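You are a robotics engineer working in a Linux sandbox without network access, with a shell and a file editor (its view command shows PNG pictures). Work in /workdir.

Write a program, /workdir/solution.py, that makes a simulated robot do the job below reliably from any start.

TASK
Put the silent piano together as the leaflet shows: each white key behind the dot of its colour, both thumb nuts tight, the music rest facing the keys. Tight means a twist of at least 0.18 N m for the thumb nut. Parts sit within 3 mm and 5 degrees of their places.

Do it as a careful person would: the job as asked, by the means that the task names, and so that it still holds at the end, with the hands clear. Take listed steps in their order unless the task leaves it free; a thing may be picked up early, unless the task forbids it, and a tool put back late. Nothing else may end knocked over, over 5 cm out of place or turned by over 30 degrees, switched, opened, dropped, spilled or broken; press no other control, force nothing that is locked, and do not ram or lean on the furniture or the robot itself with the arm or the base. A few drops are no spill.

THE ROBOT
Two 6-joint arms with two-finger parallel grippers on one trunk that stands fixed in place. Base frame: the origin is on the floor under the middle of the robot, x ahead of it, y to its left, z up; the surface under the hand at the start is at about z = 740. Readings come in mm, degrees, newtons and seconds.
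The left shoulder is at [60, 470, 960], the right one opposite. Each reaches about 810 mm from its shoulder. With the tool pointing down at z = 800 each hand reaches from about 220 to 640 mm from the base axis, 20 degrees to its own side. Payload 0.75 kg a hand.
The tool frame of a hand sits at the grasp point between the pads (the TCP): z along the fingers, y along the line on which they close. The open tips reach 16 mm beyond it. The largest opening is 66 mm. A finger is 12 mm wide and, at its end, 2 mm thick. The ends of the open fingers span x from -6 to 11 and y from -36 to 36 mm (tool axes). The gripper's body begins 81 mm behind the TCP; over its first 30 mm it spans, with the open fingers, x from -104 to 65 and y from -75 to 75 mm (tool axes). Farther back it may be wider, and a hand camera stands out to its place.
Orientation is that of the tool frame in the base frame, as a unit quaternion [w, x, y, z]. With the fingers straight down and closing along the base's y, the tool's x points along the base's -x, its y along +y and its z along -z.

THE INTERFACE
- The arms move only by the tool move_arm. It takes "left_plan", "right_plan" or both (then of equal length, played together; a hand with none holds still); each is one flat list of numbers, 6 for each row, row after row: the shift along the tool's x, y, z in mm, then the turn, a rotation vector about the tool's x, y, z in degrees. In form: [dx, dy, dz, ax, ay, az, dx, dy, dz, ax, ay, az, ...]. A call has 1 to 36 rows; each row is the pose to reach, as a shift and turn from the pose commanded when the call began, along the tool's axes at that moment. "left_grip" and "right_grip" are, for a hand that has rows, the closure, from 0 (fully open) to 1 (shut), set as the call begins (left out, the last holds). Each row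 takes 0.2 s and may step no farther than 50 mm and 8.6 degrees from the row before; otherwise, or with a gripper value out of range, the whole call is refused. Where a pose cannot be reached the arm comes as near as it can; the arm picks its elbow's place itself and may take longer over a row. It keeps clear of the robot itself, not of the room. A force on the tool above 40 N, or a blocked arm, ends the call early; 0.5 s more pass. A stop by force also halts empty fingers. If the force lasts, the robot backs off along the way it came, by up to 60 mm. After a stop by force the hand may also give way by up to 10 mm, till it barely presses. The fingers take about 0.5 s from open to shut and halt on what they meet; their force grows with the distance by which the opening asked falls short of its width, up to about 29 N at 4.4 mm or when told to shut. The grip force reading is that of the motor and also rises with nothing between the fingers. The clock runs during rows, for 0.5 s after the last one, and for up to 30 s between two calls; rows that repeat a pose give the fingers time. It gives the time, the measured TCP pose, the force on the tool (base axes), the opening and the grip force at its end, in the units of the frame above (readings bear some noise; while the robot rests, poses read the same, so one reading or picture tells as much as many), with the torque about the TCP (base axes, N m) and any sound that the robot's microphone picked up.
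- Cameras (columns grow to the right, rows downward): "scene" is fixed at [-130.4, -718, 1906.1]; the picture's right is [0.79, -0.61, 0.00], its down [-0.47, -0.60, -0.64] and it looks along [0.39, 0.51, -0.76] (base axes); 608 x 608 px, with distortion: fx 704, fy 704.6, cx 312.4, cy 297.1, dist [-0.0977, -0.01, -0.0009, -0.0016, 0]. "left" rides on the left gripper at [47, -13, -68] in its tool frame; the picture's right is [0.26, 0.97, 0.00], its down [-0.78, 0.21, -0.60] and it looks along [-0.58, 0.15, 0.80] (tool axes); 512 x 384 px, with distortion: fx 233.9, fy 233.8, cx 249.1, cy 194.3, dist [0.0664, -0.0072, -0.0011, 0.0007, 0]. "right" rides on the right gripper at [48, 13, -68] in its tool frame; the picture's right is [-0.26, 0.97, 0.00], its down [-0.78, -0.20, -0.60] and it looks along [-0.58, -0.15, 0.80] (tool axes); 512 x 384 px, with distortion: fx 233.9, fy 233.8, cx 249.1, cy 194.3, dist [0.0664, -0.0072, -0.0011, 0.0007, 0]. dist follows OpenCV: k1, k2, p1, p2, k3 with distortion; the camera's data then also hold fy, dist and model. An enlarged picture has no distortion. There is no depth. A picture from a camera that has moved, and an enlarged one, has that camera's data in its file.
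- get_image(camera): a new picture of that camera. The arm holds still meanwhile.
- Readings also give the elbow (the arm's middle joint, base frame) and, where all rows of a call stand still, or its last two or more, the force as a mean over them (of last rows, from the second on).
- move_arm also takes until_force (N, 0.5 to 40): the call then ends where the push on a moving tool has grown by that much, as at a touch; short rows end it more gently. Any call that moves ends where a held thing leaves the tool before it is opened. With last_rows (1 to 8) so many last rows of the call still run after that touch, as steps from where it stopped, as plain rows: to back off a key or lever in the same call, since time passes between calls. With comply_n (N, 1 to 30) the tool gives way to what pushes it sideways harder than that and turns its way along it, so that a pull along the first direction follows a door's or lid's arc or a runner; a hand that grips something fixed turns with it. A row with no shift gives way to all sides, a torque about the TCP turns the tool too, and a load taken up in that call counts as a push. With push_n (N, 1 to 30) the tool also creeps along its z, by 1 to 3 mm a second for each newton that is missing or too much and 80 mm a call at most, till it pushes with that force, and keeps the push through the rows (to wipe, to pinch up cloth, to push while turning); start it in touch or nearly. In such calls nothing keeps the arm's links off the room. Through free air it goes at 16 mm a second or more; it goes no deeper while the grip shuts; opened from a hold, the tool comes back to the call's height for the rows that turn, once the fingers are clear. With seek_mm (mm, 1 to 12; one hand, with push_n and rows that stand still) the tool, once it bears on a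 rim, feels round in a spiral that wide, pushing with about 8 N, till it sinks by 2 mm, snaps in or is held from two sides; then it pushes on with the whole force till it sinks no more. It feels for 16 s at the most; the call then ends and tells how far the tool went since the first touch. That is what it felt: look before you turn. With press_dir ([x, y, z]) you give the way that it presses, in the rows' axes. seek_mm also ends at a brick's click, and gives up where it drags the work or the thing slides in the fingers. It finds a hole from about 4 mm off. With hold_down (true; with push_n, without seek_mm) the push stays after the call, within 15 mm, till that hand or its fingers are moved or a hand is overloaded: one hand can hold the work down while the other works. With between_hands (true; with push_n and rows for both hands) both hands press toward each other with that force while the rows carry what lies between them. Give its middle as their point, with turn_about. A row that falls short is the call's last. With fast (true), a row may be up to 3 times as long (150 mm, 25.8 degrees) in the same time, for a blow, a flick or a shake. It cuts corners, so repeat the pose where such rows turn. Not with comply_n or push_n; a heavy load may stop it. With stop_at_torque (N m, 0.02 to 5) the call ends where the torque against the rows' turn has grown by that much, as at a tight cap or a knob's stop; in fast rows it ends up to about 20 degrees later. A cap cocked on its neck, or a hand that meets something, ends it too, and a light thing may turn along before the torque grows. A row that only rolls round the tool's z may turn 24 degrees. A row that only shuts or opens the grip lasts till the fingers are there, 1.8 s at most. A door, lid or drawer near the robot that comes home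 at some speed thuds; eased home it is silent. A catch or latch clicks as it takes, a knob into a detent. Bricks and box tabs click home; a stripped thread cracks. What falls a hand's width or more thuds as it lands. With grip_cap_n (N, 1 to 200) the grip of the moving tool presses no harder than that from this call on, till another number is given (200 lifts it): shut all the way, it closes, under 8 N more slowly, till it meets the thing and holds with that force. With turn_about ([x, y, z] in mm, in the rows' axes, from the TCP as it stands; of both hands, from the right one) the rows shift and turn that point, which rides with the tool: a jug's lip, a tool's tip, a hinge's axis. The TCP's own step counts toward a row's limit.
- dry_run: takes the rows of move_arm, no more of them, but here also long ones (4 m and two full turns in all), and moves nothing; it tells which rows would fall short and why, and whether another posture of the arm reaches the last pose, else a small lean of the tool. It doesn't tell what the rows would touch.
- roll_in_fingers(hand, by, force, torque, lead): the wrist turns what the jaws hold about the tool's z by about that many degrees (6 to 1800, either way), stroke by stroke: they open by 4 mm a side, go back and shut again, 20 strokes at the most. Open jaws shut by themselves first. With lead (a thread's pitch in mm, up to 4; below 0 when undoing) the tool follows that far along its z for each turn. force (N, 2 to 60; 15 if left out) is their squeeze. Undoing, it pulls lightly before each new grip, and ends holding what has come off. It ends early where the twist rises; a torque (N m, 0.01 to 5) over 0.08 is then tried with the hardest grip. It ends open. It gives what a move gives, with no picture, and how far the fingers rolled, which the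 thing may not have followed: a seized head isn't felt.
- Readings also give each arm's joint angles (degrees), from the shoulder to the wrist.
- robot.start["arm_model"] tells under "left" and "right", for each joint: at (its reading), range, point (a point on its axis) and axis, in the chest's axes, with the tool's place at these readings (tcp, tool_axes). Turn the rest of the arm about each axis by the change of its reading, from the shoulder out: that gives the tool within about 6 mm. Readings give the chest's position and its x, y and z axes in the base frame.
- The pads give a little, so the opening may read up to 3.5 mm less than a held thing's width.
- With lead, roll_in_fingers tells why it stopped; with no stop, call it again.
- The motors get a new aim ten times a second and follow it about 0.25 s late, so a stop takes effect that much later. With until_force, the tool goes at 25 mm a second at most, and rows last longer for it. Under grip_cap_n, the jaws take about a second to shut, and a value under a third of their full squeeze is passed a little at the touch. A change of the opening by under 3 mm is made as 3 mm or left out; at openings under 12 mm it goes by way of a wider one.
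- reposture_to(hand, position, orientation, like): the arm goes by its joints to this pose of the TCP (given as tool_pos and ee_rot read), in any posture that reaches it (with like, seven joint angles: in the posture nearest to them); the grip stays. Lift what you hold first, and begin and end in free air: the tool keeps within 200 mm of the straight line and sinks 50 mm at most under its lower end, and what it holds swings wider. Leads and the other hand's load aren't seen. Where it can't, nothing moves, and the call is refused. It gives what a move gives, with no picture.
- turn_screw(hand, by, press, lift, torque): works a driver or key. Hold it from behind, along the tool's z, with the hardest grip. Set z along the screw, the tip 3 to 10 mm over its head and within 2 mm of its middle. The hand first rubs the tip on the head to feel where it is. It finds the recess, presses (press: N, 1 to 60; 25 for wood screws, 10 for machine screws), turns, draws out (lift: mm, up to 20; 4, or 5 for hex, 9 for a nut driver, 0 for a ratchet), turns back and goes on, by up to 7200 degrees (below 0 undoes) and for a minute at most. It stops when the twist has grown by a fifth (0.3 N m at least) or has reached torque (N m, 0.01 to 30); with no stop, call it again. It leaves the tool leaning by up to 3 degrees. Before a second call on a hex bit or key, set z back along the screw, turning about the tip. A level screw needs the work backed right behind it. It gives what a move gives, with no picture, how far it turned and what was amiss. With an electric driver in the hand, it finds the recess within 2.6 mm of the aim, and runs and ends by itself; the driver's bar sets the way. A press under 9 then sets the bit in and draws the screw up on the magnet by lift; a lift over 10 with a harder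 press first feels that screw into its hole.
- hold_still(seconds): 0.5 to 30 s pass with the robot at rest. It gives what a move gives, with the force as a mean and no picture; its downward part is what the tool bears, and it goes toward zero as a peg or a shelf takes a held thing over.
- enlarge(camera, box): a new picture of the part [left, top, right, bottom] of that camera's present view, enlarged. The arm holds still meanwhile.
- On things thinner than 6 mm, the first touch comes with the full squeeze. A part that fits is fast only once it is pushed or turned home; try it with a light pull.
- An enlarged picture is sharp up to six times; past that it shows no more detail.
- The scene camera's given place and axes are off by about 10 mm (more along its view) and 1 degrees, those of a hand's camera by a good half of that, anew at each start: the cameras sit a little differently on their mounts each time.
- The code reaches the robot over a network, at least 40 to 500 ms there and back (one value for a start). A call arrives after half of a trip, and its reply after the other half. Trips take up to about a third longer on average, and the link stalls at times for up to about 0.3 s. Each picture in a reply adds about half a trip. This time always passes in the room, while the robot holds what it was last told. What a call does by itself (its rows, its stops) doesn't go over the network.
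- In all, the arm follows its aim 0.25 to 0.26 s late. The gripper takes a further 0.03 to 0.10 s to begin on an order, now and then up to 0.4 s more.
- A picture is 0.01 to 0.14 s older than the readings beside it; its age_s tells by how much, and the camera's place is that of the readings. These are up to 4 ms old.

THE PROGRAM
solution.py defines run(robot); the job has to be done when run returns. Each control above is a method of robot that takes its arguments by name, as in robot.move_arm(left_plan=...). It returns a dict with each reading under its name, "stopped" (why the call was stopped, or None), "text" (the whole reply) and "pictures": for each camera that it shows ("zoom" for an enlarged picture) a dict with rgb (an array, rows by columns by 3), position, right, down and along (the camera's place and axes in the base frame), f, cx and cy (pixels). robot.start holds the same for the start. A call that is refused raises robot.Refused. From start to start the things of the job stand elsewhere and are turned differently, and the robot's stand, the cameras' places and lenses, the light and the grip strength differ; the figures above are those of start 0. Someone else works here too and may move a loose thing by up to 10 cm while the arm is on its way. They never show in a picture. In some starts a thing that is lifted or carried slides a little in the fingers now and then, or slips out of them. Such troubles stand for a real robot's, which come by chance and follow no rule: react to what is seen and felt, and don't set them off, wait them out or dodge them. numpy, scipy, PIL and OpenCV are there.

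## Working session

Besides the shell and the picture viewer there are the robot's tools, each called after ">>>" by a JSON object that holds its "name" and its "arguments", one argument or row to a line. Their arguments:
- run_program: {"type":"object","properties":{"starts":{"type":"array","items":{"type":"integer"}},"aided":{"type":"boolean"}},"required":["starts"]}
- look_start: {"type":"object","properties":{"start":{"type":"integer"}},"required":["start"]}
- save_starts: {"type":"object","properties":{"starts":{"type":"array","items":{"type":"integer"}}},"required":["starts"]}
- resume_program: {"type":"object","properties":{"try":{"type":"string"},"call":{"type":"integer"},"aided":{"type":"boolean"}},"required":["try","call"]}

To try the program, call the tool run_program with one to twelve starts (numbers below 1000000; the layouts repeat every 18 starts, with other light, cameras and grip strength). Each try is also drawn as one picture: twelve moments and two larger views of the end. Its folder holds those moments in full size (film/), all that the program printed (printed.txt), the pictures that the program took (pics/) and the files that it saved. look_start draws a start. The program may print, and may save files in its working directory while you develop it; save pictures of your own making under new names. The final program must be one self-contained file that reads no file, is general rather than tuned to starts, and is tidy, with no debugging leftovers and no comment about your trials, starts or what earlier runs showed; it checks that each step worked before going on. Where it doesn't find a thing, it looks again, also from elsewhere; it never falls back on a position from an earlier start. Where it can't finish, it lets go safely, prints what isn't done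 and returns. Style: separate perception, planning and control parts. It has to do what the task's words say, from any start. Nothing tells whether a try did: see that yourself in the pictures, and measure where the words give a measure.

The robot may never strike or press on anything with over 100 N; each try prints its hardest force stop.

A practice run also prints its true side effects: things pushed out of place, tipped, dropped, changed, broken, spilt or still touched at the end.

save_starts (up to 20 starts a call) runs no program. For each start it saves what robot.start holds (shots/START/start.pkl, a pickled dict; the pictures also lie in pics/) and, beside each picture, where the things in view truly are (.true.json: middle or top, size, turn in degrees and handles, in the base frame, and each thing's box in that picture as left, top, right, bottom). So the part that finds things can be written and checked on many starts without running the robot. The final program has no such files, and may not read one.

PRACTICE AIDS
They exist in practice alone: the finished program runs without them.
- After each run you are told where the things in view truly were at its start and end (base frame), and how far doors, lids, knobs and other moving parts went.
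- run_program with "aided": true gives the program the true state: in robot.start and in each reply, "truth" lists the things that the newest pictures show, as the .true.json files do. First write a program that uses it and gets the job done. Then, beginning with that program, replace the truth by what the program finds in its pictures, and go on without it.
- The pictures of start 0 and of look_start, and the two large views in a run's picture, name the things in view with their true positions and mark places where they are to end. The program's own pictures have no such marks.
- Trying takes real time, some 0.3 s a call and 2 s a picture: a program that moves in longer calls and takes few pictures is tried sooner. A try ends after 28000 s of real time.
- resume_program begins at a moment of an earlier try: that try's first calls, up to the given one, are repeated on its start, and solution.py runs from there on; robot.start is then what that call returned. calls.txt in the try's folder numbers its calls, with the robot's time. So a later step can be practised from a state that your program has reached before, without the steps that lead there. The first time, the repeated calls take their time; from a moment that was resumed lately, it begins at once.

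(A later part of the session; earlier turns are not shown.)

```bash
cd /workdir; sed -n '/INSERT thumb/,$p' runs/013_start9/notes.txt | grep -v '  ease\|  grip' | cut -c1-330 | head -64
```

```text
[45 90] INSERT thumb nut [109.  43.  57.] lift 0.0 q [  23.   52.   54.   -1.   73. -145.]
[48 101]   hold pic 13 [ 0.5   0.7  -0.53  0.37 -0.19  0.01] n39 s0.81 d1.20
[48 101]   confirm key bed pic 13 [-0.34 -0.65  0.23  0.04 -0.03 -0.04] n238 s0.94 d0.23
[48 101]   offsets [ 2.4   1.71 24.39]
[52 109]   hold pic 14 [ 0.01  0.03 -0.05  0.36 -0.2  -0.  ] n41 s0.85 d1.20
[52 109]   confirm key bed pic 14 [-0.03  0.   -0.03 -0.11 -0.02  0.06] n195 s0.92 d0.23
[52 109]   offsets [ 0.38 -0.35 12.82]
[52 109] before xyz [ 0.45 -0.24 12.82] yaw 15.2 lean 0.8 open 24.4 mom [-0.2   0.13  0.05] F None
[53 109]    zoom pic 15
[54 112] down xyz [ 0.66 -0.58  6.66] yaw 14.6 lean 0.5 open 24.8 mom [-0.15  0.23  0.  ] F [-4.4, -2.7, 7.8]
[55 112]    zoom pic 16
[55 112] range -315.0 25.0
[57 120] first stroke xyz [ 0.04 -1.39  6.52] yaw -165.2 lean 0.2 open 24.6 mom [-0.01  0.27  0.02] F [0.0, 0.0, -4.6]
[58 120]    zoom pic 17
[62 128]    zoom pic 18
[65 137] stroke 0 360.0 h 6.0 xyz [0.64 1.48 5.49] yaw 14.8 lean 0.2 open 24.4 mom [-0.13  0.15 -0.05] F [1.5, -0.1, 1.4] -> xyz [-0.95 -2.33  5.39] yaw -164.9 lean 0.3 open 24.4 mom [-0.02  0.29  0.03] F [13.1, 6.1, -2.8]
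[71 152] stroke 1 540.0 h 5.5 xyz [0.06 0.61 5.9 ] yaw 14.6 lean 0.2 open 24.4 mom [ 0.18 -0.25 -0.06] F [-17.6, -7.4, 0.9] -> xyz [-0.24 -0.94  5.72] yaw -165.0 lean 0.1 open 24.2 mom [ 0.02 -0.11  0.02] F [-1.6, -0.6, -8.6]
[77 168] stroke 2 720.0 h 5.0 xyz [ 0.3  -0.05  5.95] yaw 14.7 lean 0.3 open 24.2 mom [-0.13  0.3  -0.01] F [-2.7, -1.0, 3.2] -> xyz [-0.29 -0.04  5.68] yaw -165.2 lean 0.4 open 24.2 mom [ 0.27 -0.18 -0.02] F [7.7, 2.8, -5.0]
[81 176]    zoom pic 19
[84 185] stroke 3 900.0 h 4.5 xyz [0.36 0.92 4.9 ] yaw 14.6 lean 0.3 open 24.2 mom [ 0.16 -0.2  -0.02] F [-11.8, -4.9, 1.5] -> xyz [-0.41 -1.12  4.58] yaw -165.1 lean 0.2 open 24.2 mom [0.07 0.27 0.02] F [10.0, 3.7, -6.3]
[90 201] stroke 4 1080.0 h 4.0 xyz [0.48 1.65 3.77] yaw 14.6 lean 0.3 open 24.2 mom [ 0.13 -0.17  0.01] F [-11.1, -4.7, 1.1] -> xyz [-0.46 -1.94  3.7 ] yaw -165.0 lean 0.2 open 24.2 mom [ 0.26 -0.2   0.04] F [-6.5, -2.4, -7.3]
[96 216] stroke 5 1260.0 h 3.5 xyz [0.29 1.46 3.79] yaw 14.9 lean 0.2 open 24.2 mom [-0.22  0.37 -0.03] F [9.7, 3.7, 6.4] -> xyz [-0.45 -0.81  3.9 ] yaw -165.3 lean 0.2 open 24.2 mom [0.12 0.16 0.01] F [-1.6, -1.6, -6.5]
[100 224]    zoom pic 20
[103 233] stroke 6 1440.0 h 3.0 xyz [-0.2   1.26  2.55] yaw 14.6 lean 0.4 open 24.2 mom [ 0.14 -0.24 -0.03] F [-10.7, -5.0, 0.2] -> xyz [-0.16 -1.38  2.48] yaw -165.0 lean 0.3 open 24.2 mom [ 0.22 -0.27  0.04] F [-7.9, -3.4, -8.2]
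[109 249] stroke 7 1620.0 h 2.5 xyz [0.35 1.39 2.33] yaw 14.8 lean 0.2 open 24.2 mom [ 0.03 -0.13 -0.03] F [-9.9, -4.5, 1.0] -> xyz [-0.47 -1.13  2.07] yaw -164.9 lean 0.2 open 24.2 mom [ 0.17 -0.14  0.01] F [-6.7, -2.4, -8.6]
[115 265] stroke 8 1800.0 h 2.0 xyz [0.04 2.28 2.43] yaw 14.7 lean 0.4 open 24.2 mom [-0.18  0.32 -0.05] F [2.5, 1.4, 3.1] -> xyz [-0.84 -0.59  2.3 ] yaw -165.1 lean 0.2 open 24.2 mom [0.07 0.16 0.02] F [9.0, 4.3, -6.2]
[119 273]    zoom pic 21
[122 281] stroke 9 1980.0 h 1.5 xyz [-0.15  1.58  2.44] yaw 14.7 lean 0.3 open 24.2 mom [ 0.14 -0.14 -0.03] F [-10.3, -4.7, 1.1] -> xyz [-0.58  0.27  2.27] yaw -165.3 lean 0.1 open 24.2 mom [ 0.27 -0.09  0.02] F [6.6, 2.1, -6.6]
[128 297] stroke 10 2160.0 h 1.0 xyz [-0.04  2.06  2.11] yaw 14.7 lean 0.2 open 24.2 mom [-0.17  0.3  -0.06] F [4.1, 2.0, 3.4] -> xyz [-0.6  -0.09  2.09] yaw -165.0 lean 0.1 open 24.2 mom [0.14 0.19 0.03] F [3.8, 2.7, -4.8]
[133 308] move_arm stopped in row 5 (right hand): the torque grew by the amount asked; the commanded pose is now the measured one ['stopped in row 5 (right hand): the torque grew by the amount asked; the commanded pose is now the measured one']
[133 308] stroke 11 2160.0 h 0.5 xyz [-0.27  1.4   1.94] yaw 14.6 lean 0.4 open 24.2 mom [-0.06  0.21 -0.04] F [-3.8, -0.9, 2.7] -> xyz [0.8  2.6  1.71] yaw -7.9 lean 0.5 open 24.4 mom [-0.15  0.25 -0.12] F [11.9, 4.8, 0.9]
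[137 312]    zoom pic 22
[139 316] move_arm stopped in row 6 (right hand): the torque grew by the amount asked; the commanded pose is now the measured one ['stopped in row 6 (right hand): the torque grew by the amount asked; the commanded pose is now the measured one']
[139 316] stroke 12 2160.0 h 0.5 xyz [0.48 0.71 0.13] yaw 15.1 lean 0.2 open 24.8 mom [ 0.38 -0.3   0.  ] F [-18.0, -7.5, 0.2] -> xyz [2.16 2.01 0.3 ] yaw -9.3 lean 0.6 open 24.4 mom [-0.01 -0.05 -0.17] F [-1.6, -1.2, -1.8]
[144 324] move_arm stopped in row 6 (right hand): the torque grew by the amount asked; the commanded pose is now the measured one ['stopped in row 6 (right hand): the torque grew by the amount asked; the commanded pose is now the measured one']
[144 324] stroke 13 2160.0 h 0.5 xyz [-0.29  1.63  4.08] yaw 14.7 lean 0.3 open 24.8 mom [-0.13  0.3  -0.04] F [9.0, 3.5, 0.4] -> xyz [2.26 1.74 4.39] yaw -10.0 lean 0.5 open 24.4 mom [ 0.16 -0.24 -0.14] F [-14.4, -5.6, 0.8]
[145 324]    zoom pic 23
[150 330]    zoom pic 25
[150 330]   above_seat pic 24 0.23392708737310386 [ 0.39 -0.44 -0.23] n59 s0.92 d0.28 n59 s0.92 d0.28
[150 330] nut height 0.23392708737310386
[150 330] FETCH thumb nut right 2,3/-32 yaw60 cost 7.5 at [ 348.47 -379.3 ] 
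[153 342]   confirm thumb nut pic 26 [-0.18 -1.24  0.34 -0.01  0.    0.  ] n68 s1.00 d0.54
[158 351]   hold pic 27 [-0.11 -0.19  0.34 -0.15  0.08 -0.  ] n49 s1.00 d1.85
[158 351] INSERT thumb nut [-109.   43.   57.] lift 0.0 q [ 36.  55.  54.  20.  44. -38.]
[161 360]   hold pic 28 [ 0.07  0.06  0.02 -0.01 -0.04  0.  ] n49 s1.00 d1.86
[161 360]   confirm key bed pic 28 [ 0.14 -1.04  0.05 -0.07  0.26 -0.11] n128 s0.83 d0.40
[161 360]   offsets [-1.2  -1.69 26.15]
[166 371]   hold pic 29 [ 0.01  0.03  0.01  0.   -0.03 -0.  ] n43 s1.00 d1.87
[166 371]   confirm key bed pic 29 [ 0.14  0.57  0.53 -0.09  0.08  0.27] n118 s0.83 d0.34
[166 371]   offsets [-0.5  -0.54  9.74]
[166 371] before xyz [-0.54  0.5   9.74] yaw -90.1 lean 0.1 open 24.2 mom [-0.17  0.12  0.05] F None
[167 371]    zoom pic 30
[168 374] down xyz [-0.19 -0.1   5.83] yaw -90.1 lean 0.2 open 24.2 mom [-0.24  0.24  0.19] F [3.3, 0.3, 10.1]
[169 374]    zoom pic 31
[169 374] range -70.0 25.0
[170 377] first stroke xyz [-0.85  0.29  5.51] yaw -160.0 lean 0.2 open 24.2 mom [0.26 0.07 0.04] F [-19.0, -19.7, 3.2]
[171 377]    zoom pic 32
[174 382]    zoom pic 33
[176 388] stroke 0 160.0 h 6.1 xyz [-2.2   1.74  9.49] yaw -70.0 lean 0.7 open 24.2 mom [-0.06  0.03  0.01] F [-11.1, -8.3, 2.4] -> xyz [-0.43  1.94  9.05] yaw -160.5 lean 0.5 open 24.2 mom [0.38 0.01 0.07] F [-17.5, -18.9, 1.3]
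[180 398] stroke 1 250.0 h 5.9 xyz [-1.4   1.33 10.53] yaw -70.3 lean 0.6 open 23.9 mom [ 0.03 -0.03 -0.02] F [-13.3, -7.9, 1.8] -> xyz [-0.92  1.88 10.19] yaw -160.1 lean 0.6 open 23.9 mom [ 0.31 -0.02  0.13] F [-14.8, -18.4, 0.3]
[184 408] stroke 2 340.0 h 5.6 xyz [-1.83  1.68 11.36] yaw -70.2 lean 0.7 open 23.9 mom [-0.23  0.17  0.1 ] F [8.2, 4.3, 2.9] -> xyz [-0.87  2.52 11.43] yaw -160.1 lean 0.7 open 23.9 mom [ 0.22 -0.01  0.07] F [-14.4, -16.8, 2.2]
[187 413]    zoom pic 34
[189 419] stroke 3 430.0 h 5.4 xyz [ 0.08  1.57 10.01] yaw -70.2 lean 0.7 open 23.9 mom [ 0.05 -0.12 -0.05] F [-13.2, -7.9, 1.8] -> xyz [-0.99  0.76  9.48] yaw -160.3 lean 0.5 open 23.9 mom [0.34 0.   0.06] F [-16.4, -17.9, 2.1]
[193 428] stroke 4 520.0 h 5.1 xyz [-1.82  2.07 10.08] yaw -70.1 lean 0.7 open 23.9 mom [-0.28  0.18  0.16] F [8.4, 4.7, 3.5] -> xyz [-0.68  1.96  9.57] yaw -159.7 lean 0.6 open 23.9 mom [ 0.23 -0.07  0.09] F [-14.6, -17.2, 2.2]
```

```bash
cd /workdir && ls && wc -l src/*.py dev/*.py && cat build.sh && ls runs
```

```text
__pycache__
build.sh
cache
dev
pics
runs
shots
solution.py
src
start0
tmp
   199 src/a_geometry.py
   264 src/b_parts.py
   327 src/c_fit.py
   323 src/d_scene.py
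   141 src/e_plan.py
   161 src/f_moves.py
   142 src/g_arm.py
   105 src/h_job.py
   125 src/i_job.py
    59 dev/base.py
    29 dev/base2.py
   161 dev/c_fit0.py
    36 dev/coarse0.py
    25 dev/dims.py
    13 dev/e1.py
    42 dev/e2.py
    18 dev/e3.py
    24 dev/e4.py
    32 dev/e5.py
    21 dev/e6.py
     9 dev/e7.py
    55 dev/e8.py
    56 dev/geo.py
    19 dev/kin0.py
    48 dev/lib.py
     4 dev/mkcache.py
    78 dev/model0.py
    15 dev/mont.py
    13 dev/plot.py
     8 dev/show.py
    87 dev/trace.py
    26 dev/vis0.py
  2665 total
#!/bin/sh
# ./build.sh [experiment]  -> solution.py
cd /workdir; cat src/*.py > solution.py
if [ -n "$1" ]; then cat dev/trace.py dev/$1.py >> solution.py; fi
python3 -m py_compile solution.py
002_start1
003_start0
004_start3
005_start3
006_start3
007_start0
007_start7
008_start0
008_start3
008_start6
008_start7
009_start0
009_start3
010_start0
010_start3
010_start7
010_start9
011_start0
011_start3
011_start9
012_start0
012_start3
012_start7
012_start9
013_start0
013_start3
013_start7
013_start9
```

```bash
cd /workdir && cat src/a_geometry.py src/b_parts.py
```

```text
from collections import Counter, namedtuple
from functools import lru_cache
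from itertools import product

import cv2
import numpy as np
from scipy.spatial.transform import Rotation

HANDS = ("left", "right")
UP = np.array([0.0, 0.0, 1.0])


class Trouble(Exception):
    """A step didn't go as planned; the job looks again and retries."""


class Stopped(Trouble):
    """A move ended early: at a touch, at a torque, or because the load left the hand."""


# ======================================================================
# Geometry.  Lengths are in mm; poses are 4 x 4 matrices.
# ======================================================================

def pose(position=(0, 0, 0), rotation=None):
    """One pose, or a stack of them for a stack of positions."""
    T = np.tile(np.eye(4), np.shape(position)[:-1] + (1, 1))
    T[..., :3, 3] = position
    if rotation is not None:
        T[..., :3, :3] = rotation
    return T


def turn(axis, degrees):
    """The pose that turns about the x, y or z axis."""
    c, s = np.cos(np.radians(degrees)), np.sin(np.radians(degrees))
    i, j = {"x": (1, 2), "y": (2, 0), "z": (0, 1)}[axis]
    T = np.eye(4)
    T[i, i], T[i, j], T[j, i], T[j, j] = c, -s, s, c
    return T


def shift(x=0.0, y=0.0, z=0.0):
    return pose((x, y, z))


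def raised(T, height):
    return shift(z=height) @ T


def inverse(T):
    return pose(-T[:3, :3].T @ T[:3, 3], T[:3, :3].T)


def apply(T, points):
    return np.asarray(points, float) @ T[:3, :3].T + T[:3, 3]


def from_vector(v):
    """The pose of a shift (mm) and a rotation vector (degrees)."""
    return pose(v[..., :3], Rotation.from_rotvec(np.radians(v[..., 3:])).as_matrix())


def to_vector(T):
    return np.r_[T[:3, 3], np.degrees(Rotation.from_matrix(T[:3, :3]).as_rotvec())]


def between(A, B, fraction):
    """The pose that far along the straight way from A to B."""
    return A @ from_vector(to_vector(inverse(A) @ B) * fraction)


def gap(A, B):
    """Distance (mm) and angle (degrees) between two poses."""
    v = to_vector(inverse(A) @ B)
    return np.linalg.norm(v[:3]), np.linalg.norm(v[3:])


def yaw_of(T):
    return np.degrees(np.arctan2(T[1, 0], T[0, 0]))


def lean_of(T):
    return np.degrees(np.arccos(np.clip(T[2, 2], -1, 1)))


def wrap(degrees):
    return (degrees + 180.0) % 360.0 - 180.0


def unit(v):
    return v / np.maximum(np.linalg.norm(v, axis=-1, keepdims=True), 1e-9)


def orthonormal(R):
    u, _, vt = np.linalg.svd(R)
    return u @ vt


def adjoint(T):
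    """Takes a small shift and turn given in T's axes to the axes that T is given in."""
    A = np.zeros((6, 6))
    A[:3, :3] = A[3:, 3:] = T[:3, :3]
    A[:3, 3:] = np.cross(T[:3, 3], T[:3, :3], axisb=0, axisc=0) * np.radians(1)
    return A


def spread_of(*deviations):
    """The covariance of a pose with these deviations in x, y, z (mm) and about them (degrees)."""
    return np.diag(np.square(np.ravel(deviations)).astype(float))


def grid(*axes):
    return np.stack(np.meshgrid(*axes, indexing="ij"), axis=-1).reshape(-1, len(axes))


def pointing(position, yaw=0.0, tilt=0.0, roll=0.0):
    """A tool pose with the fingers down, the camera toward `yaw` and the tips tilted that way."""
    return pose(position) @ turn("z", yaw) @ turn("x", roll) @ turn("y", -tilt) @ turn("x", 180)


class Chain:
    """Kinematics of one arm with its elbow up.

    `errors` holds what the readings don't tell: six joint offsets, the camera's
    misplacement on its mount and the shoulder's misplacement on the trunk.
    """

    LOW = np.array([-120.0, -100.0, 14.0, -150.0, 14.0, -172.0])
    HIGH = np.array([120.0, 68.0, 160.0, 150.0, 122.0, 172.0])
    AXES = (2, 1, 1, 2, 1, 2)
    CRANK, UPPER, FORE, HAND = 59.55, 300.0, 300.0, 199.7

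    def __init__(self, shoulder, mount=None):
        self.shoulder = np.asarray(shoulder, float)
        self.mount = mount
        self.errors = np.zeros(18)

    def base(self):
        return pose(self.shoulder) @ from_vector(self.errors[12:])

    def frames(self, q):
        """The frames of the six joints and of the tool."""
        links = (shift(), shift(), shift(self.CRANK, 0, self.UPPER), shift(0, 0, self.FORE), shift(), shift())
        frames, T = [], self.base()
        for link, axis, angle in zip(links, self.AXES, q + self.errors[:6]):
            T = T @ link @ turn("xyz"[axis], angle)
            frames.append(T)
        return frames + [T @ shift(0, 0, self.HAND)]

    def tool(self, q):
        return self.frames(q)[-1]

    def camera_in_tool(self):
        return self.mount @ from_vector(self.errors[6:12])

    def camera(self, q):
        return self.tool(q) @ self.camera_in_tool()

    def jacobian(self, q, at):
        """How a frame `at` that rides on the hand moves, in its own axes, with each joint."""
        return np.stack([adjoint(inverse(at) @ frame)[:, 3 + axis]
                         for frame, axis in zip(self.frames(q), self.AXES)], axis=1)

    def sensitivity(self, q):
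        """How the camera moves, in its own axes, with each of the errors."""
        camera = self.camera(q)
        return np.hstack([self.jacobian(q, camera), np.eye(6), adjoint(inverse(camera) @ self.base())])

    def joints(self, T):
        """Joint angles for one tool pose or a stack of them; NaN where the arm is too short."""
        T = inverse(self.base()) @ T
        x, y, z = np.moveaxis(T[..., :3, 3] - self.HAND * T[..., :3, 2], -1, 0)
        upper, crank = np.hypot(self.CRANK, self.UPPER), np.arctan2(self.CRANK, self.UPPER)
        span = np.sqrt(x * x + y * y + z * z)
        with np.errstate(invalid="ignore"):
            bend = np.arccos((span ** 2 - upper ** 2 - self.FORE ** 2) / (2 * upper * self.FORE))
            lift = np.arctan2(np.hypot(x, y), z) \
                - np.arccos((span ** 2 + upper ** 2 - self.FORE ** 2) / (2 * upper * span))
        waist, pitch = np.arctan2(y, x), lift + bend
        c, s, cp, sp = np.cos(waist), np.sin(waist), np.cos(pitch), np.sin(pitch)
        forearm = np.stack([np.stack([c * cp, s * cp, -sp], -1), np.stack([-s, c, 0 * c], -1),
                            np.stack([c * sp, s * sp, cp], -1)], -2)
        R = forearm @ T[..., :3, :3]
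        angles = [waist, lift - crank, bend + crank, np.arctan2(R[..., 1, 2], R[..., 0, 2]),
                  np.arccos(np.clip(R[..., 2, 2], -1, 1)), np.arctan2(R[..., 2, 1], -R[..., 2, 0])]
        return np.degrees(np.stack(angles, -1)) - self.errors[:6]

    def slack(self, q):
        """Degrees to the nearest joint limit; negative beyond it."""
        return np.nan_to_num(np.minimum(q - self.LOW, self.HIGH - q).min(-1), nan=-99.0)

    def gravity(self, q):
        """The torque (N m) that the arm's weight puts on each joint."""
        frames = self.frames(q)
        masses = ((1, (30, 0, 200), 0.8), (2, (0, 0, 130), 0.55), (4, (0, 0, 30), 0.3), (5, (-10, 0, 100), 0.6))
        return np.array([sum(np.cross(apply(frames[link], middle) - frame[:3, 3], -9.8e-3 * mass * UP) @ frame[:3, axis]
                             for link, middle, mass in masses if link >= joint)
                         for joint, (frame, axis) in enumerate(zip(frames, self.AXES))])


# ======================================================================
# The parts: their shapes, colours and places on the bed
# ======================================================================

TABLE, IVORY, WOOD, EBONY, WALNUT, FELT, BRASS, STEEL, LEAD, HOLE, UNKNOWN, DOT = range(12)
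DOT_NAMES = ("red", "orange", "yellow", "green", "teal", "blue", "purple", "pink")
COLOURS = np.array([
    (100, 122, 141), (214, 215, 213), (186, 163, 115), (56, 56, 54), (108, 85, 67), (152, 73, 75),
    (175, 145, 60), (185, 186, 186), (132, 133, 132), (30, 22, 15), (100, 100, 100),
    (170, 82, 80), (212, 148, 90), (218, 203, 100), (90, 145, 92), (76, 148, 150), (72, 104, 164),
    (122, 94, 156), (212, 158, 176)], np.float32)

TABLE_Z = 740.0
PIN_X = np.r_[-30.8 - 13.99 * np.arange(4, -1, -1), -23.5 + 94 / 7 * (np.arange(7) + 0.5), 82.25]
WHITE_PINS, BLACK_PINS = (0, 2, 4, 5, 7, 9, 11, 12), (1, 3, 6, 8, 10)
PIN_Y, PIN_PITCH, PIN_TOP, KEY_SEAT, KEY_HEIGHT = 20.0, 74.0, 41.5, 23.5, 15.0
STUD_X, STUD_Y, STUD_TOP, RAIL_SEAT, RAIL_HEIGHT = 109.0, 43.0, 65.0, 43.0, 14.0
PEG_X, PEG_TOP = 55.0, 23.6
NUT_SIZE, NUT_HEIGHT = 25.5, 14.0
DOT_Y = -114.0
STEPS = ("white", "black", "rail", "nut", "rest")


def level(T):
    """The nearest pose that stands flat on the table."""
    return shift(*T[:2, 3], TABLE_Z) @ turn("z", yaw_of(T))


class Solid:
    """A box or an upright cylinder of one material."""

    def __init__(self, frame, half, material, round=False, edges=True, bevel=0.0):
        self.frame, self.from_part = frame, inverse(frame)
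        self.half, self.material = np.asarray(half, float), material
        self.round, self.edges, self.bevel = round, edges, bevel

    def moved(self, T):
        return Solid(T @ self.frame, self.half, self.material, self.round, self.edges, self.bevel)

    def corners(self):
        return apply(self.frame, grid((-1, 1), (-1, 1), (-1, 1)) * self.half)

    def outline(self):
        """Points on the edges, in units of the half sizes, and the edges' directions there."""
        if not self.edges:
            return np.zeros((0, 3)), np.zeros((0, 3))
        if self.round:
            a = np.linspace(0, 2 * np.pi, max(20, int(self.half[0] * 4)), endpoint=False)
            return np.c_[np.cos(a), np.sin(a), np.ones_like(a)], np.c_[-np.sin(a), np.cos(a), 0 * a]
        points, tangents = [], []
        for axis in range(3):
            steps = np.linspace(-1, 1, int(self.half[axis] / 0.7) + 1)[1:-1]
            points.append(np.roll(grid((-1, 1), (-1, 1), steps), axis + 1, axis=1))
            tangents.append(np.tile(np.eye(3)[axis], (len(points[-1]), 1)))
        return np.concatenate(points), np.concatenate(tangents)


def box(x, y, z, material, edges=True, bevel=0.0):
    low, high = np.array([x, y, z], float).T
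    return Solid(pose((low + high) / 2), np.abs(high - low) / 2, material, False, edges, bevel)


def post(x, y, z, diameter, material, edges=True):
    return Solid(shift(x, y, sum(z) / 2), (diameter / 2, diameter / 2, (z[1] - z[0]) / 2), material, True, edges)


def disc(x, y, z, diameter, material):
    return post(x, y, (z - 0.5, z + 0.05), diameter, material)


class Shape:
    """A rigid body made of solids, with the points of its edges."""

    def __init__(self, solids):
        self.solids = solids
        points, tangents, outward, sizes, bevels = [], [], [], [], []
        for solid in solids:
            at, along = solid.outline()
            points.append(apply(solid.frame, at * solid.half))
            tangents.append(along @ solid.frame[:3, :3].T)
            outward.append((at * (1 - np.abs(along))) @ solid.frame[:3, :3].T)
            sizes.append(np.full(len(at), 2 * solid.half[0] if solid.round else 99.0))
            bevels.append(np.full(len(at), solid.bevel))
        self.points, self.tangents, self.outward, self.sizes, self.bevels = map(
            np.concatenate, (points, tangents, outward, sizes, bevels))
        corners = np.concatenate([solid.corners() for solid in solids])
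        self.low, self.high = corners.min(0), corners.max(0)
        self.middle, self.extent = (self.high + self.low) / 2, (self.high - self.low) / 2

    def contains(self, points, margin):
        return np.any([(np.abs(apply(solid.from_part, points)) < solid.half + margin).all(-1) for solid in self.solids], axis=0)


def bed_shape():
    """The key bed: x runs to the player's right, y from the dots to the back."""
    inner = (-95.5, 95.5)
    solids = [box((-122, 122), (-140, 140), (0, 10.5), WALNUT, bevel=1.5),
              box(inner, (-140, -117), (0, 22), WALNUT, bevel=1.5),
              box(inner, (-102, -84), (10.5, 14.3), FELT)]
    for y in ((15, 25), (88, 126)):
        solids += [box(inner, y, (10.5, KEY_SEAT - 1.5), WALNUT, False), box(inner, y, (KEY_SEAT - 1.5, KEY_SEAT), FELT)]
    for side in (-1, 1):
        cheek = (side * 95.5, side * 122)
        solids += [box(cheek, (-140, 27), (0, 31.4), WALNUT, bevel=1.5),
                   box(cheek, (27, 140), (0, RAIL_SEAT), WALNUT, bevel=1.5),
                   post(side * STUD_X, STUD_Y, (RAIL_SEAT, STUD_TOP), 6, UNKNOWN, False)]
    solids += [disc((i - 3.5) * 23.5, -128.3, 22, 17, DOT + i) for i in range(8)]
    solids += [post(x, y, (KEY_SEAT, PIN_TOP), 4, UNKNOWN, False) for x in PIN_X for y in (PIN_Y, PIN_Y + PIN_PITCH)]
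    return Shape(solids)


def head_offset(note):
    return (note - 3.5) * 23.5 - PIN_X[WHITE_PINS[note]]


def stem_width(note):
    return 13.4 if note < 3 else 12.7 if note < 7 else 22.5


def key_tail(width):
    """The wooden half of a key, whose origin is under its front hole."""
    return [box((-width / 2, width / 2), (-8, 111), (0, KEY_HEIGHT), WOOD, bevel=0.4),
            disc(0, 0, KEY_HEIGHT, 4.6, HOLE), disc(0, PIN_PITCH, KEY_HEIGHT, 4.6, HOLE),
            disc(0, 91, KEY_HEIGHT, 9.1, LEAD), disc(0, 103, KEY_HEIGHT, 9.1, LEAD)]


def white_key_shape(note):
    width, head = stem_width(note), head_offset(note)
    return Shape(key_tail(width) + [
        box((-width / 2, width / 2), (-87, -8), (0, KEY_HEIGHT), IVORY, bevel=0.4),
        box((head - 11.25, head + 11.25), (-134, -87), (0, KEY_HEIGHT), IVORY, bevel=0.4),
        disc(head, DOT_Y, KEY_HEIGHT, 16.9, DOT + note)])


def black_key_shape():
    return Shape(key_tail(12.4) + [box((-6.2, 6.2), (-85, -8), (0, KEY_HEIGHT), EBONY),
                                   box((-5.1, 5.1), (-80, -8), (KEY_HEIGHT, 26), EBONY)])


def rail_shape():
    solids = [box((-122, 122), (-14, 14), (0, RAIL_HEIGHT), WALNUT, bevel=1.0)]
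    for side in (-1, 1):
        solids += [disc(side * STUD_X, 0, RAIL_HEIGHT, 7.7, HOLE),
                   post(side * PEG_X, 0, (RAIL_HEIGHT, PEG_TOP), 6, HOLE, False), disc(side * PEG_X, 0, PEG_TOP, 3.5, BRASS)]
    return Shape(solids)


def nut_shape():
    return Shape([post(0, 0, (0, NUT_HEIGHT), NUT_SIZE, BRASS), disc(0, 0, NUT_HEIGHT, 6.2, HOLE)])


def rest_shape():
    """The music rest, whose origin is midway between its holes; its ledge faces -y."""
    return Shape([box((-72, 72), (-12, 16), (0, 10), WOOD, bevel=0.8),
                  box((-70, 70), (10.5, 15.5), (10, 85.5), WOOD, bevel=0.8)]
                 + [disc(side * PEG_X, 0, 10, 7, HOLE) for side in (-1, 1)])


class Seat:
    """A place on the bed for a part whose `holes` go `depth` mm down over pins; `turns` fit equally well."""

    def __init__(self, kind, position, holes, depth, turns=(0,), note=None):
        self.kind, self.note, self.pose, self.depth = kind, note, pose(position), depth
        self.holes, self.turns = np.array(holes, float), np.stack([turn("z", yaw) for yaw in turns])

    def poses(self, bed):
        return bed @ self.pose @ self.turns

    def nearest(self, bed, T):
        return max(self.poses(bed), key=lambda goal: goal[:3, 0] @ T[:3, 0])

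    def offsets(self, bed, T):
        """How far each hole of a part at T lies from its place."""
        return apply(inverse(self.nearest(bed, T)) @ T, self.holes) - self.holes


def seats_on_bed():
    key_holes, key_depth = [(0, 0, 0), (0, PIN_PITCH, 0)], PIN_TOP - KEY_SEAT
    rail_top = RAIL_SEAT + RAIL_HEIGHT
    return [*(Seat("white", (PIN_X[pin], PIN_Y, KEY_SEAT), key_holes, key_depth, note=note)
              for note, pin in enumerate(WHITE_PINS)),
            *(Seat("black", (PIN_X[pin], PIN_Y, KEY_SEAT), key_holes, key_depth) for pin in BLACK_PINS),
            Seat("rail", (0, STUD_Y, RAIL_SEAT), [(-STUD_X, 0, 0), (STUD_X, 0, 0)], STUD_TOP - RAIL_SEAT, (0, 180)),
            *(Seat("nut", (x, STUD_Y, rail_top), [(0, 0, 0)], STUD_TOP - rail_top, range(0, 360, 15))
              for x in (-STUD_X, STUD_X)),
            Seat("rest", (0, STUD_Y, rail_top), [(-PEG_X, 0, 0), (PEG_X, 0, 0)], PEG_TOP - RAIL_HEIGHT)]


def finger_corners(opening):
    """For each finger, in the tool's axes, the corners of a hull around it."""
    levels = (((-1.5, 8.5), (0, 2), 16), ((-20, 20), (3.5, 18), -25), ((-27, 24), (5, 23), -42), ((-27, 22), (5, 23), -56))
    section = [(x, y, z) for xs, ys, z in levels for x in xs for y in ys]
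    return [(np.array(section, float) + (0, opening / 2, 0)) * (1, side, 1) for side in (-1, 1)]


def carriage_corners(opening):
    """The corners of the slides that carry the fingers."""
    return [grid((-45, -5), side * (opening / 2 + np.array([12, 70])), (-58, -44)) for side in (-1, 1)]


@lru_cache
def hand_points(opening):
    """Points on the hand in the tool's axes: those on the fingers' ends, and all the others."""
    ends, others = [], []
    for corners in finger_corners(opening):
        levels = corners.reshape(-1, 4, 3)
        for fraction in np.r_[0:0.6:0.075, 0.75, 1.0]:
            a, b, c, d = levels[0] + fraction * (levels[1] - levels[0])
            ring = np.concatenate([np.linspace(a, c, 5), np.linspace(b, d, 5)])
            (ends if fraction < 0.6 else others).append(ring)
        others.append(levels[2])
    others += [grid((-25, 0, 22), np.linspace(-78, 78, 12), [-66]),
               grid((45, 65), (-26, 0, 26), [-62]),
               grid((-45, -60, -75, -90, -105), np.linspace(-33, 33, 5), [-88]),
               grid([-120], (-33, 0, 33), [-112])]
    return np.concatenate(ends), np.concatenate(others)


PAD = shift(3.6, 0, 15.5)


class Grasp:
    """A way to hold a part: `hold` is the tool's pose in the part's axes. Only an `exact` one serves to seat it."""

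    def __init__(self, tips, yaw, tilt, width, cost, pad=PAD, exact=True):
        self.hold = pointing(tips, yaw, tilt) @ inverse(pad)
        self.hold[2, 3] += tips[2] - apply(self.hold @ PAD, [(-4.7, 0, 0), (4.7, 0, 0)])[:, 2].min()
        self.tilt, self.width, self.cost, self.exact = tilt, width, cost, exact
        self.opening, self.release = max(width + 13, 24.0), max(width + 7, 16.0)


def key_grasps(width, height, stations):
    return [Grasp((0, y, height), yaw, tilt, width, abs(y - 38) / 80 + abs(tilt - 20) / 50 + 0.4 * (yaw < 0))
            for y in stations for yaw in (90, -90) for tilt in (-25, -12, 0, 12, 22, 30, 38)]


def white_key_grasps(note):
    head = [Grasp((head_offset(note), -100, 8.5), yaw, tilt, 22.5, 2.5) for yaw in (90, -90) for tilt in (-25, 0, 22, 35)]
    return key_grasps(stem_width(note), 8.5, (-68, -52, -36, -20, 22, 38, 54, 92)) + head


@lru_cache
def black_key_grasps():
    return key_grasps(12.4, 9.5, (-72, -56, -40, -24, 22, 38, 54, 92))


def rail_grasps():
    by_peg = [Grasp((x, 0, RAIL_HEIGHT + 1.5), yaw, tilt, 6.0, 4.0, exact=False)
              for x in (-PEG_X, PEG_X) for yaw in (90, -90) for tilt in (-12, 0, 12)]
    return by_peg + [Grasp((x, 0, 3.0), yaw, tilt, 28.0, (x / 50) ** 2 + abs(tilt - 15) / 50)
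                     for x in range(-80, 81, 20) for yaw in (0, 180) for tilt in (-25, -12, 0, 12, 22, 30, 38)]


def rest_grasps():
    return [Grasp((x, 13, 66), yaw, tilt, 5.0, abs(x) / 100 + abs(tilt - 15) / 50)
            for x in (-55, -28, 0, 28, 55) for yaw in (0, 180) for tilt in (-30, -15, 0, 15, 30, 42, 52)]


@lru_cache
def nut_grasps():
    return [Grasp((0, 0, 3.5), yaw, -tilt, NUT_SIZE, tilt / 6, shift(z=15.5))
            for yaw in range(0, 360, 30) for tilt in (0, 8, 14, 20, 26, 32, 37)]
```

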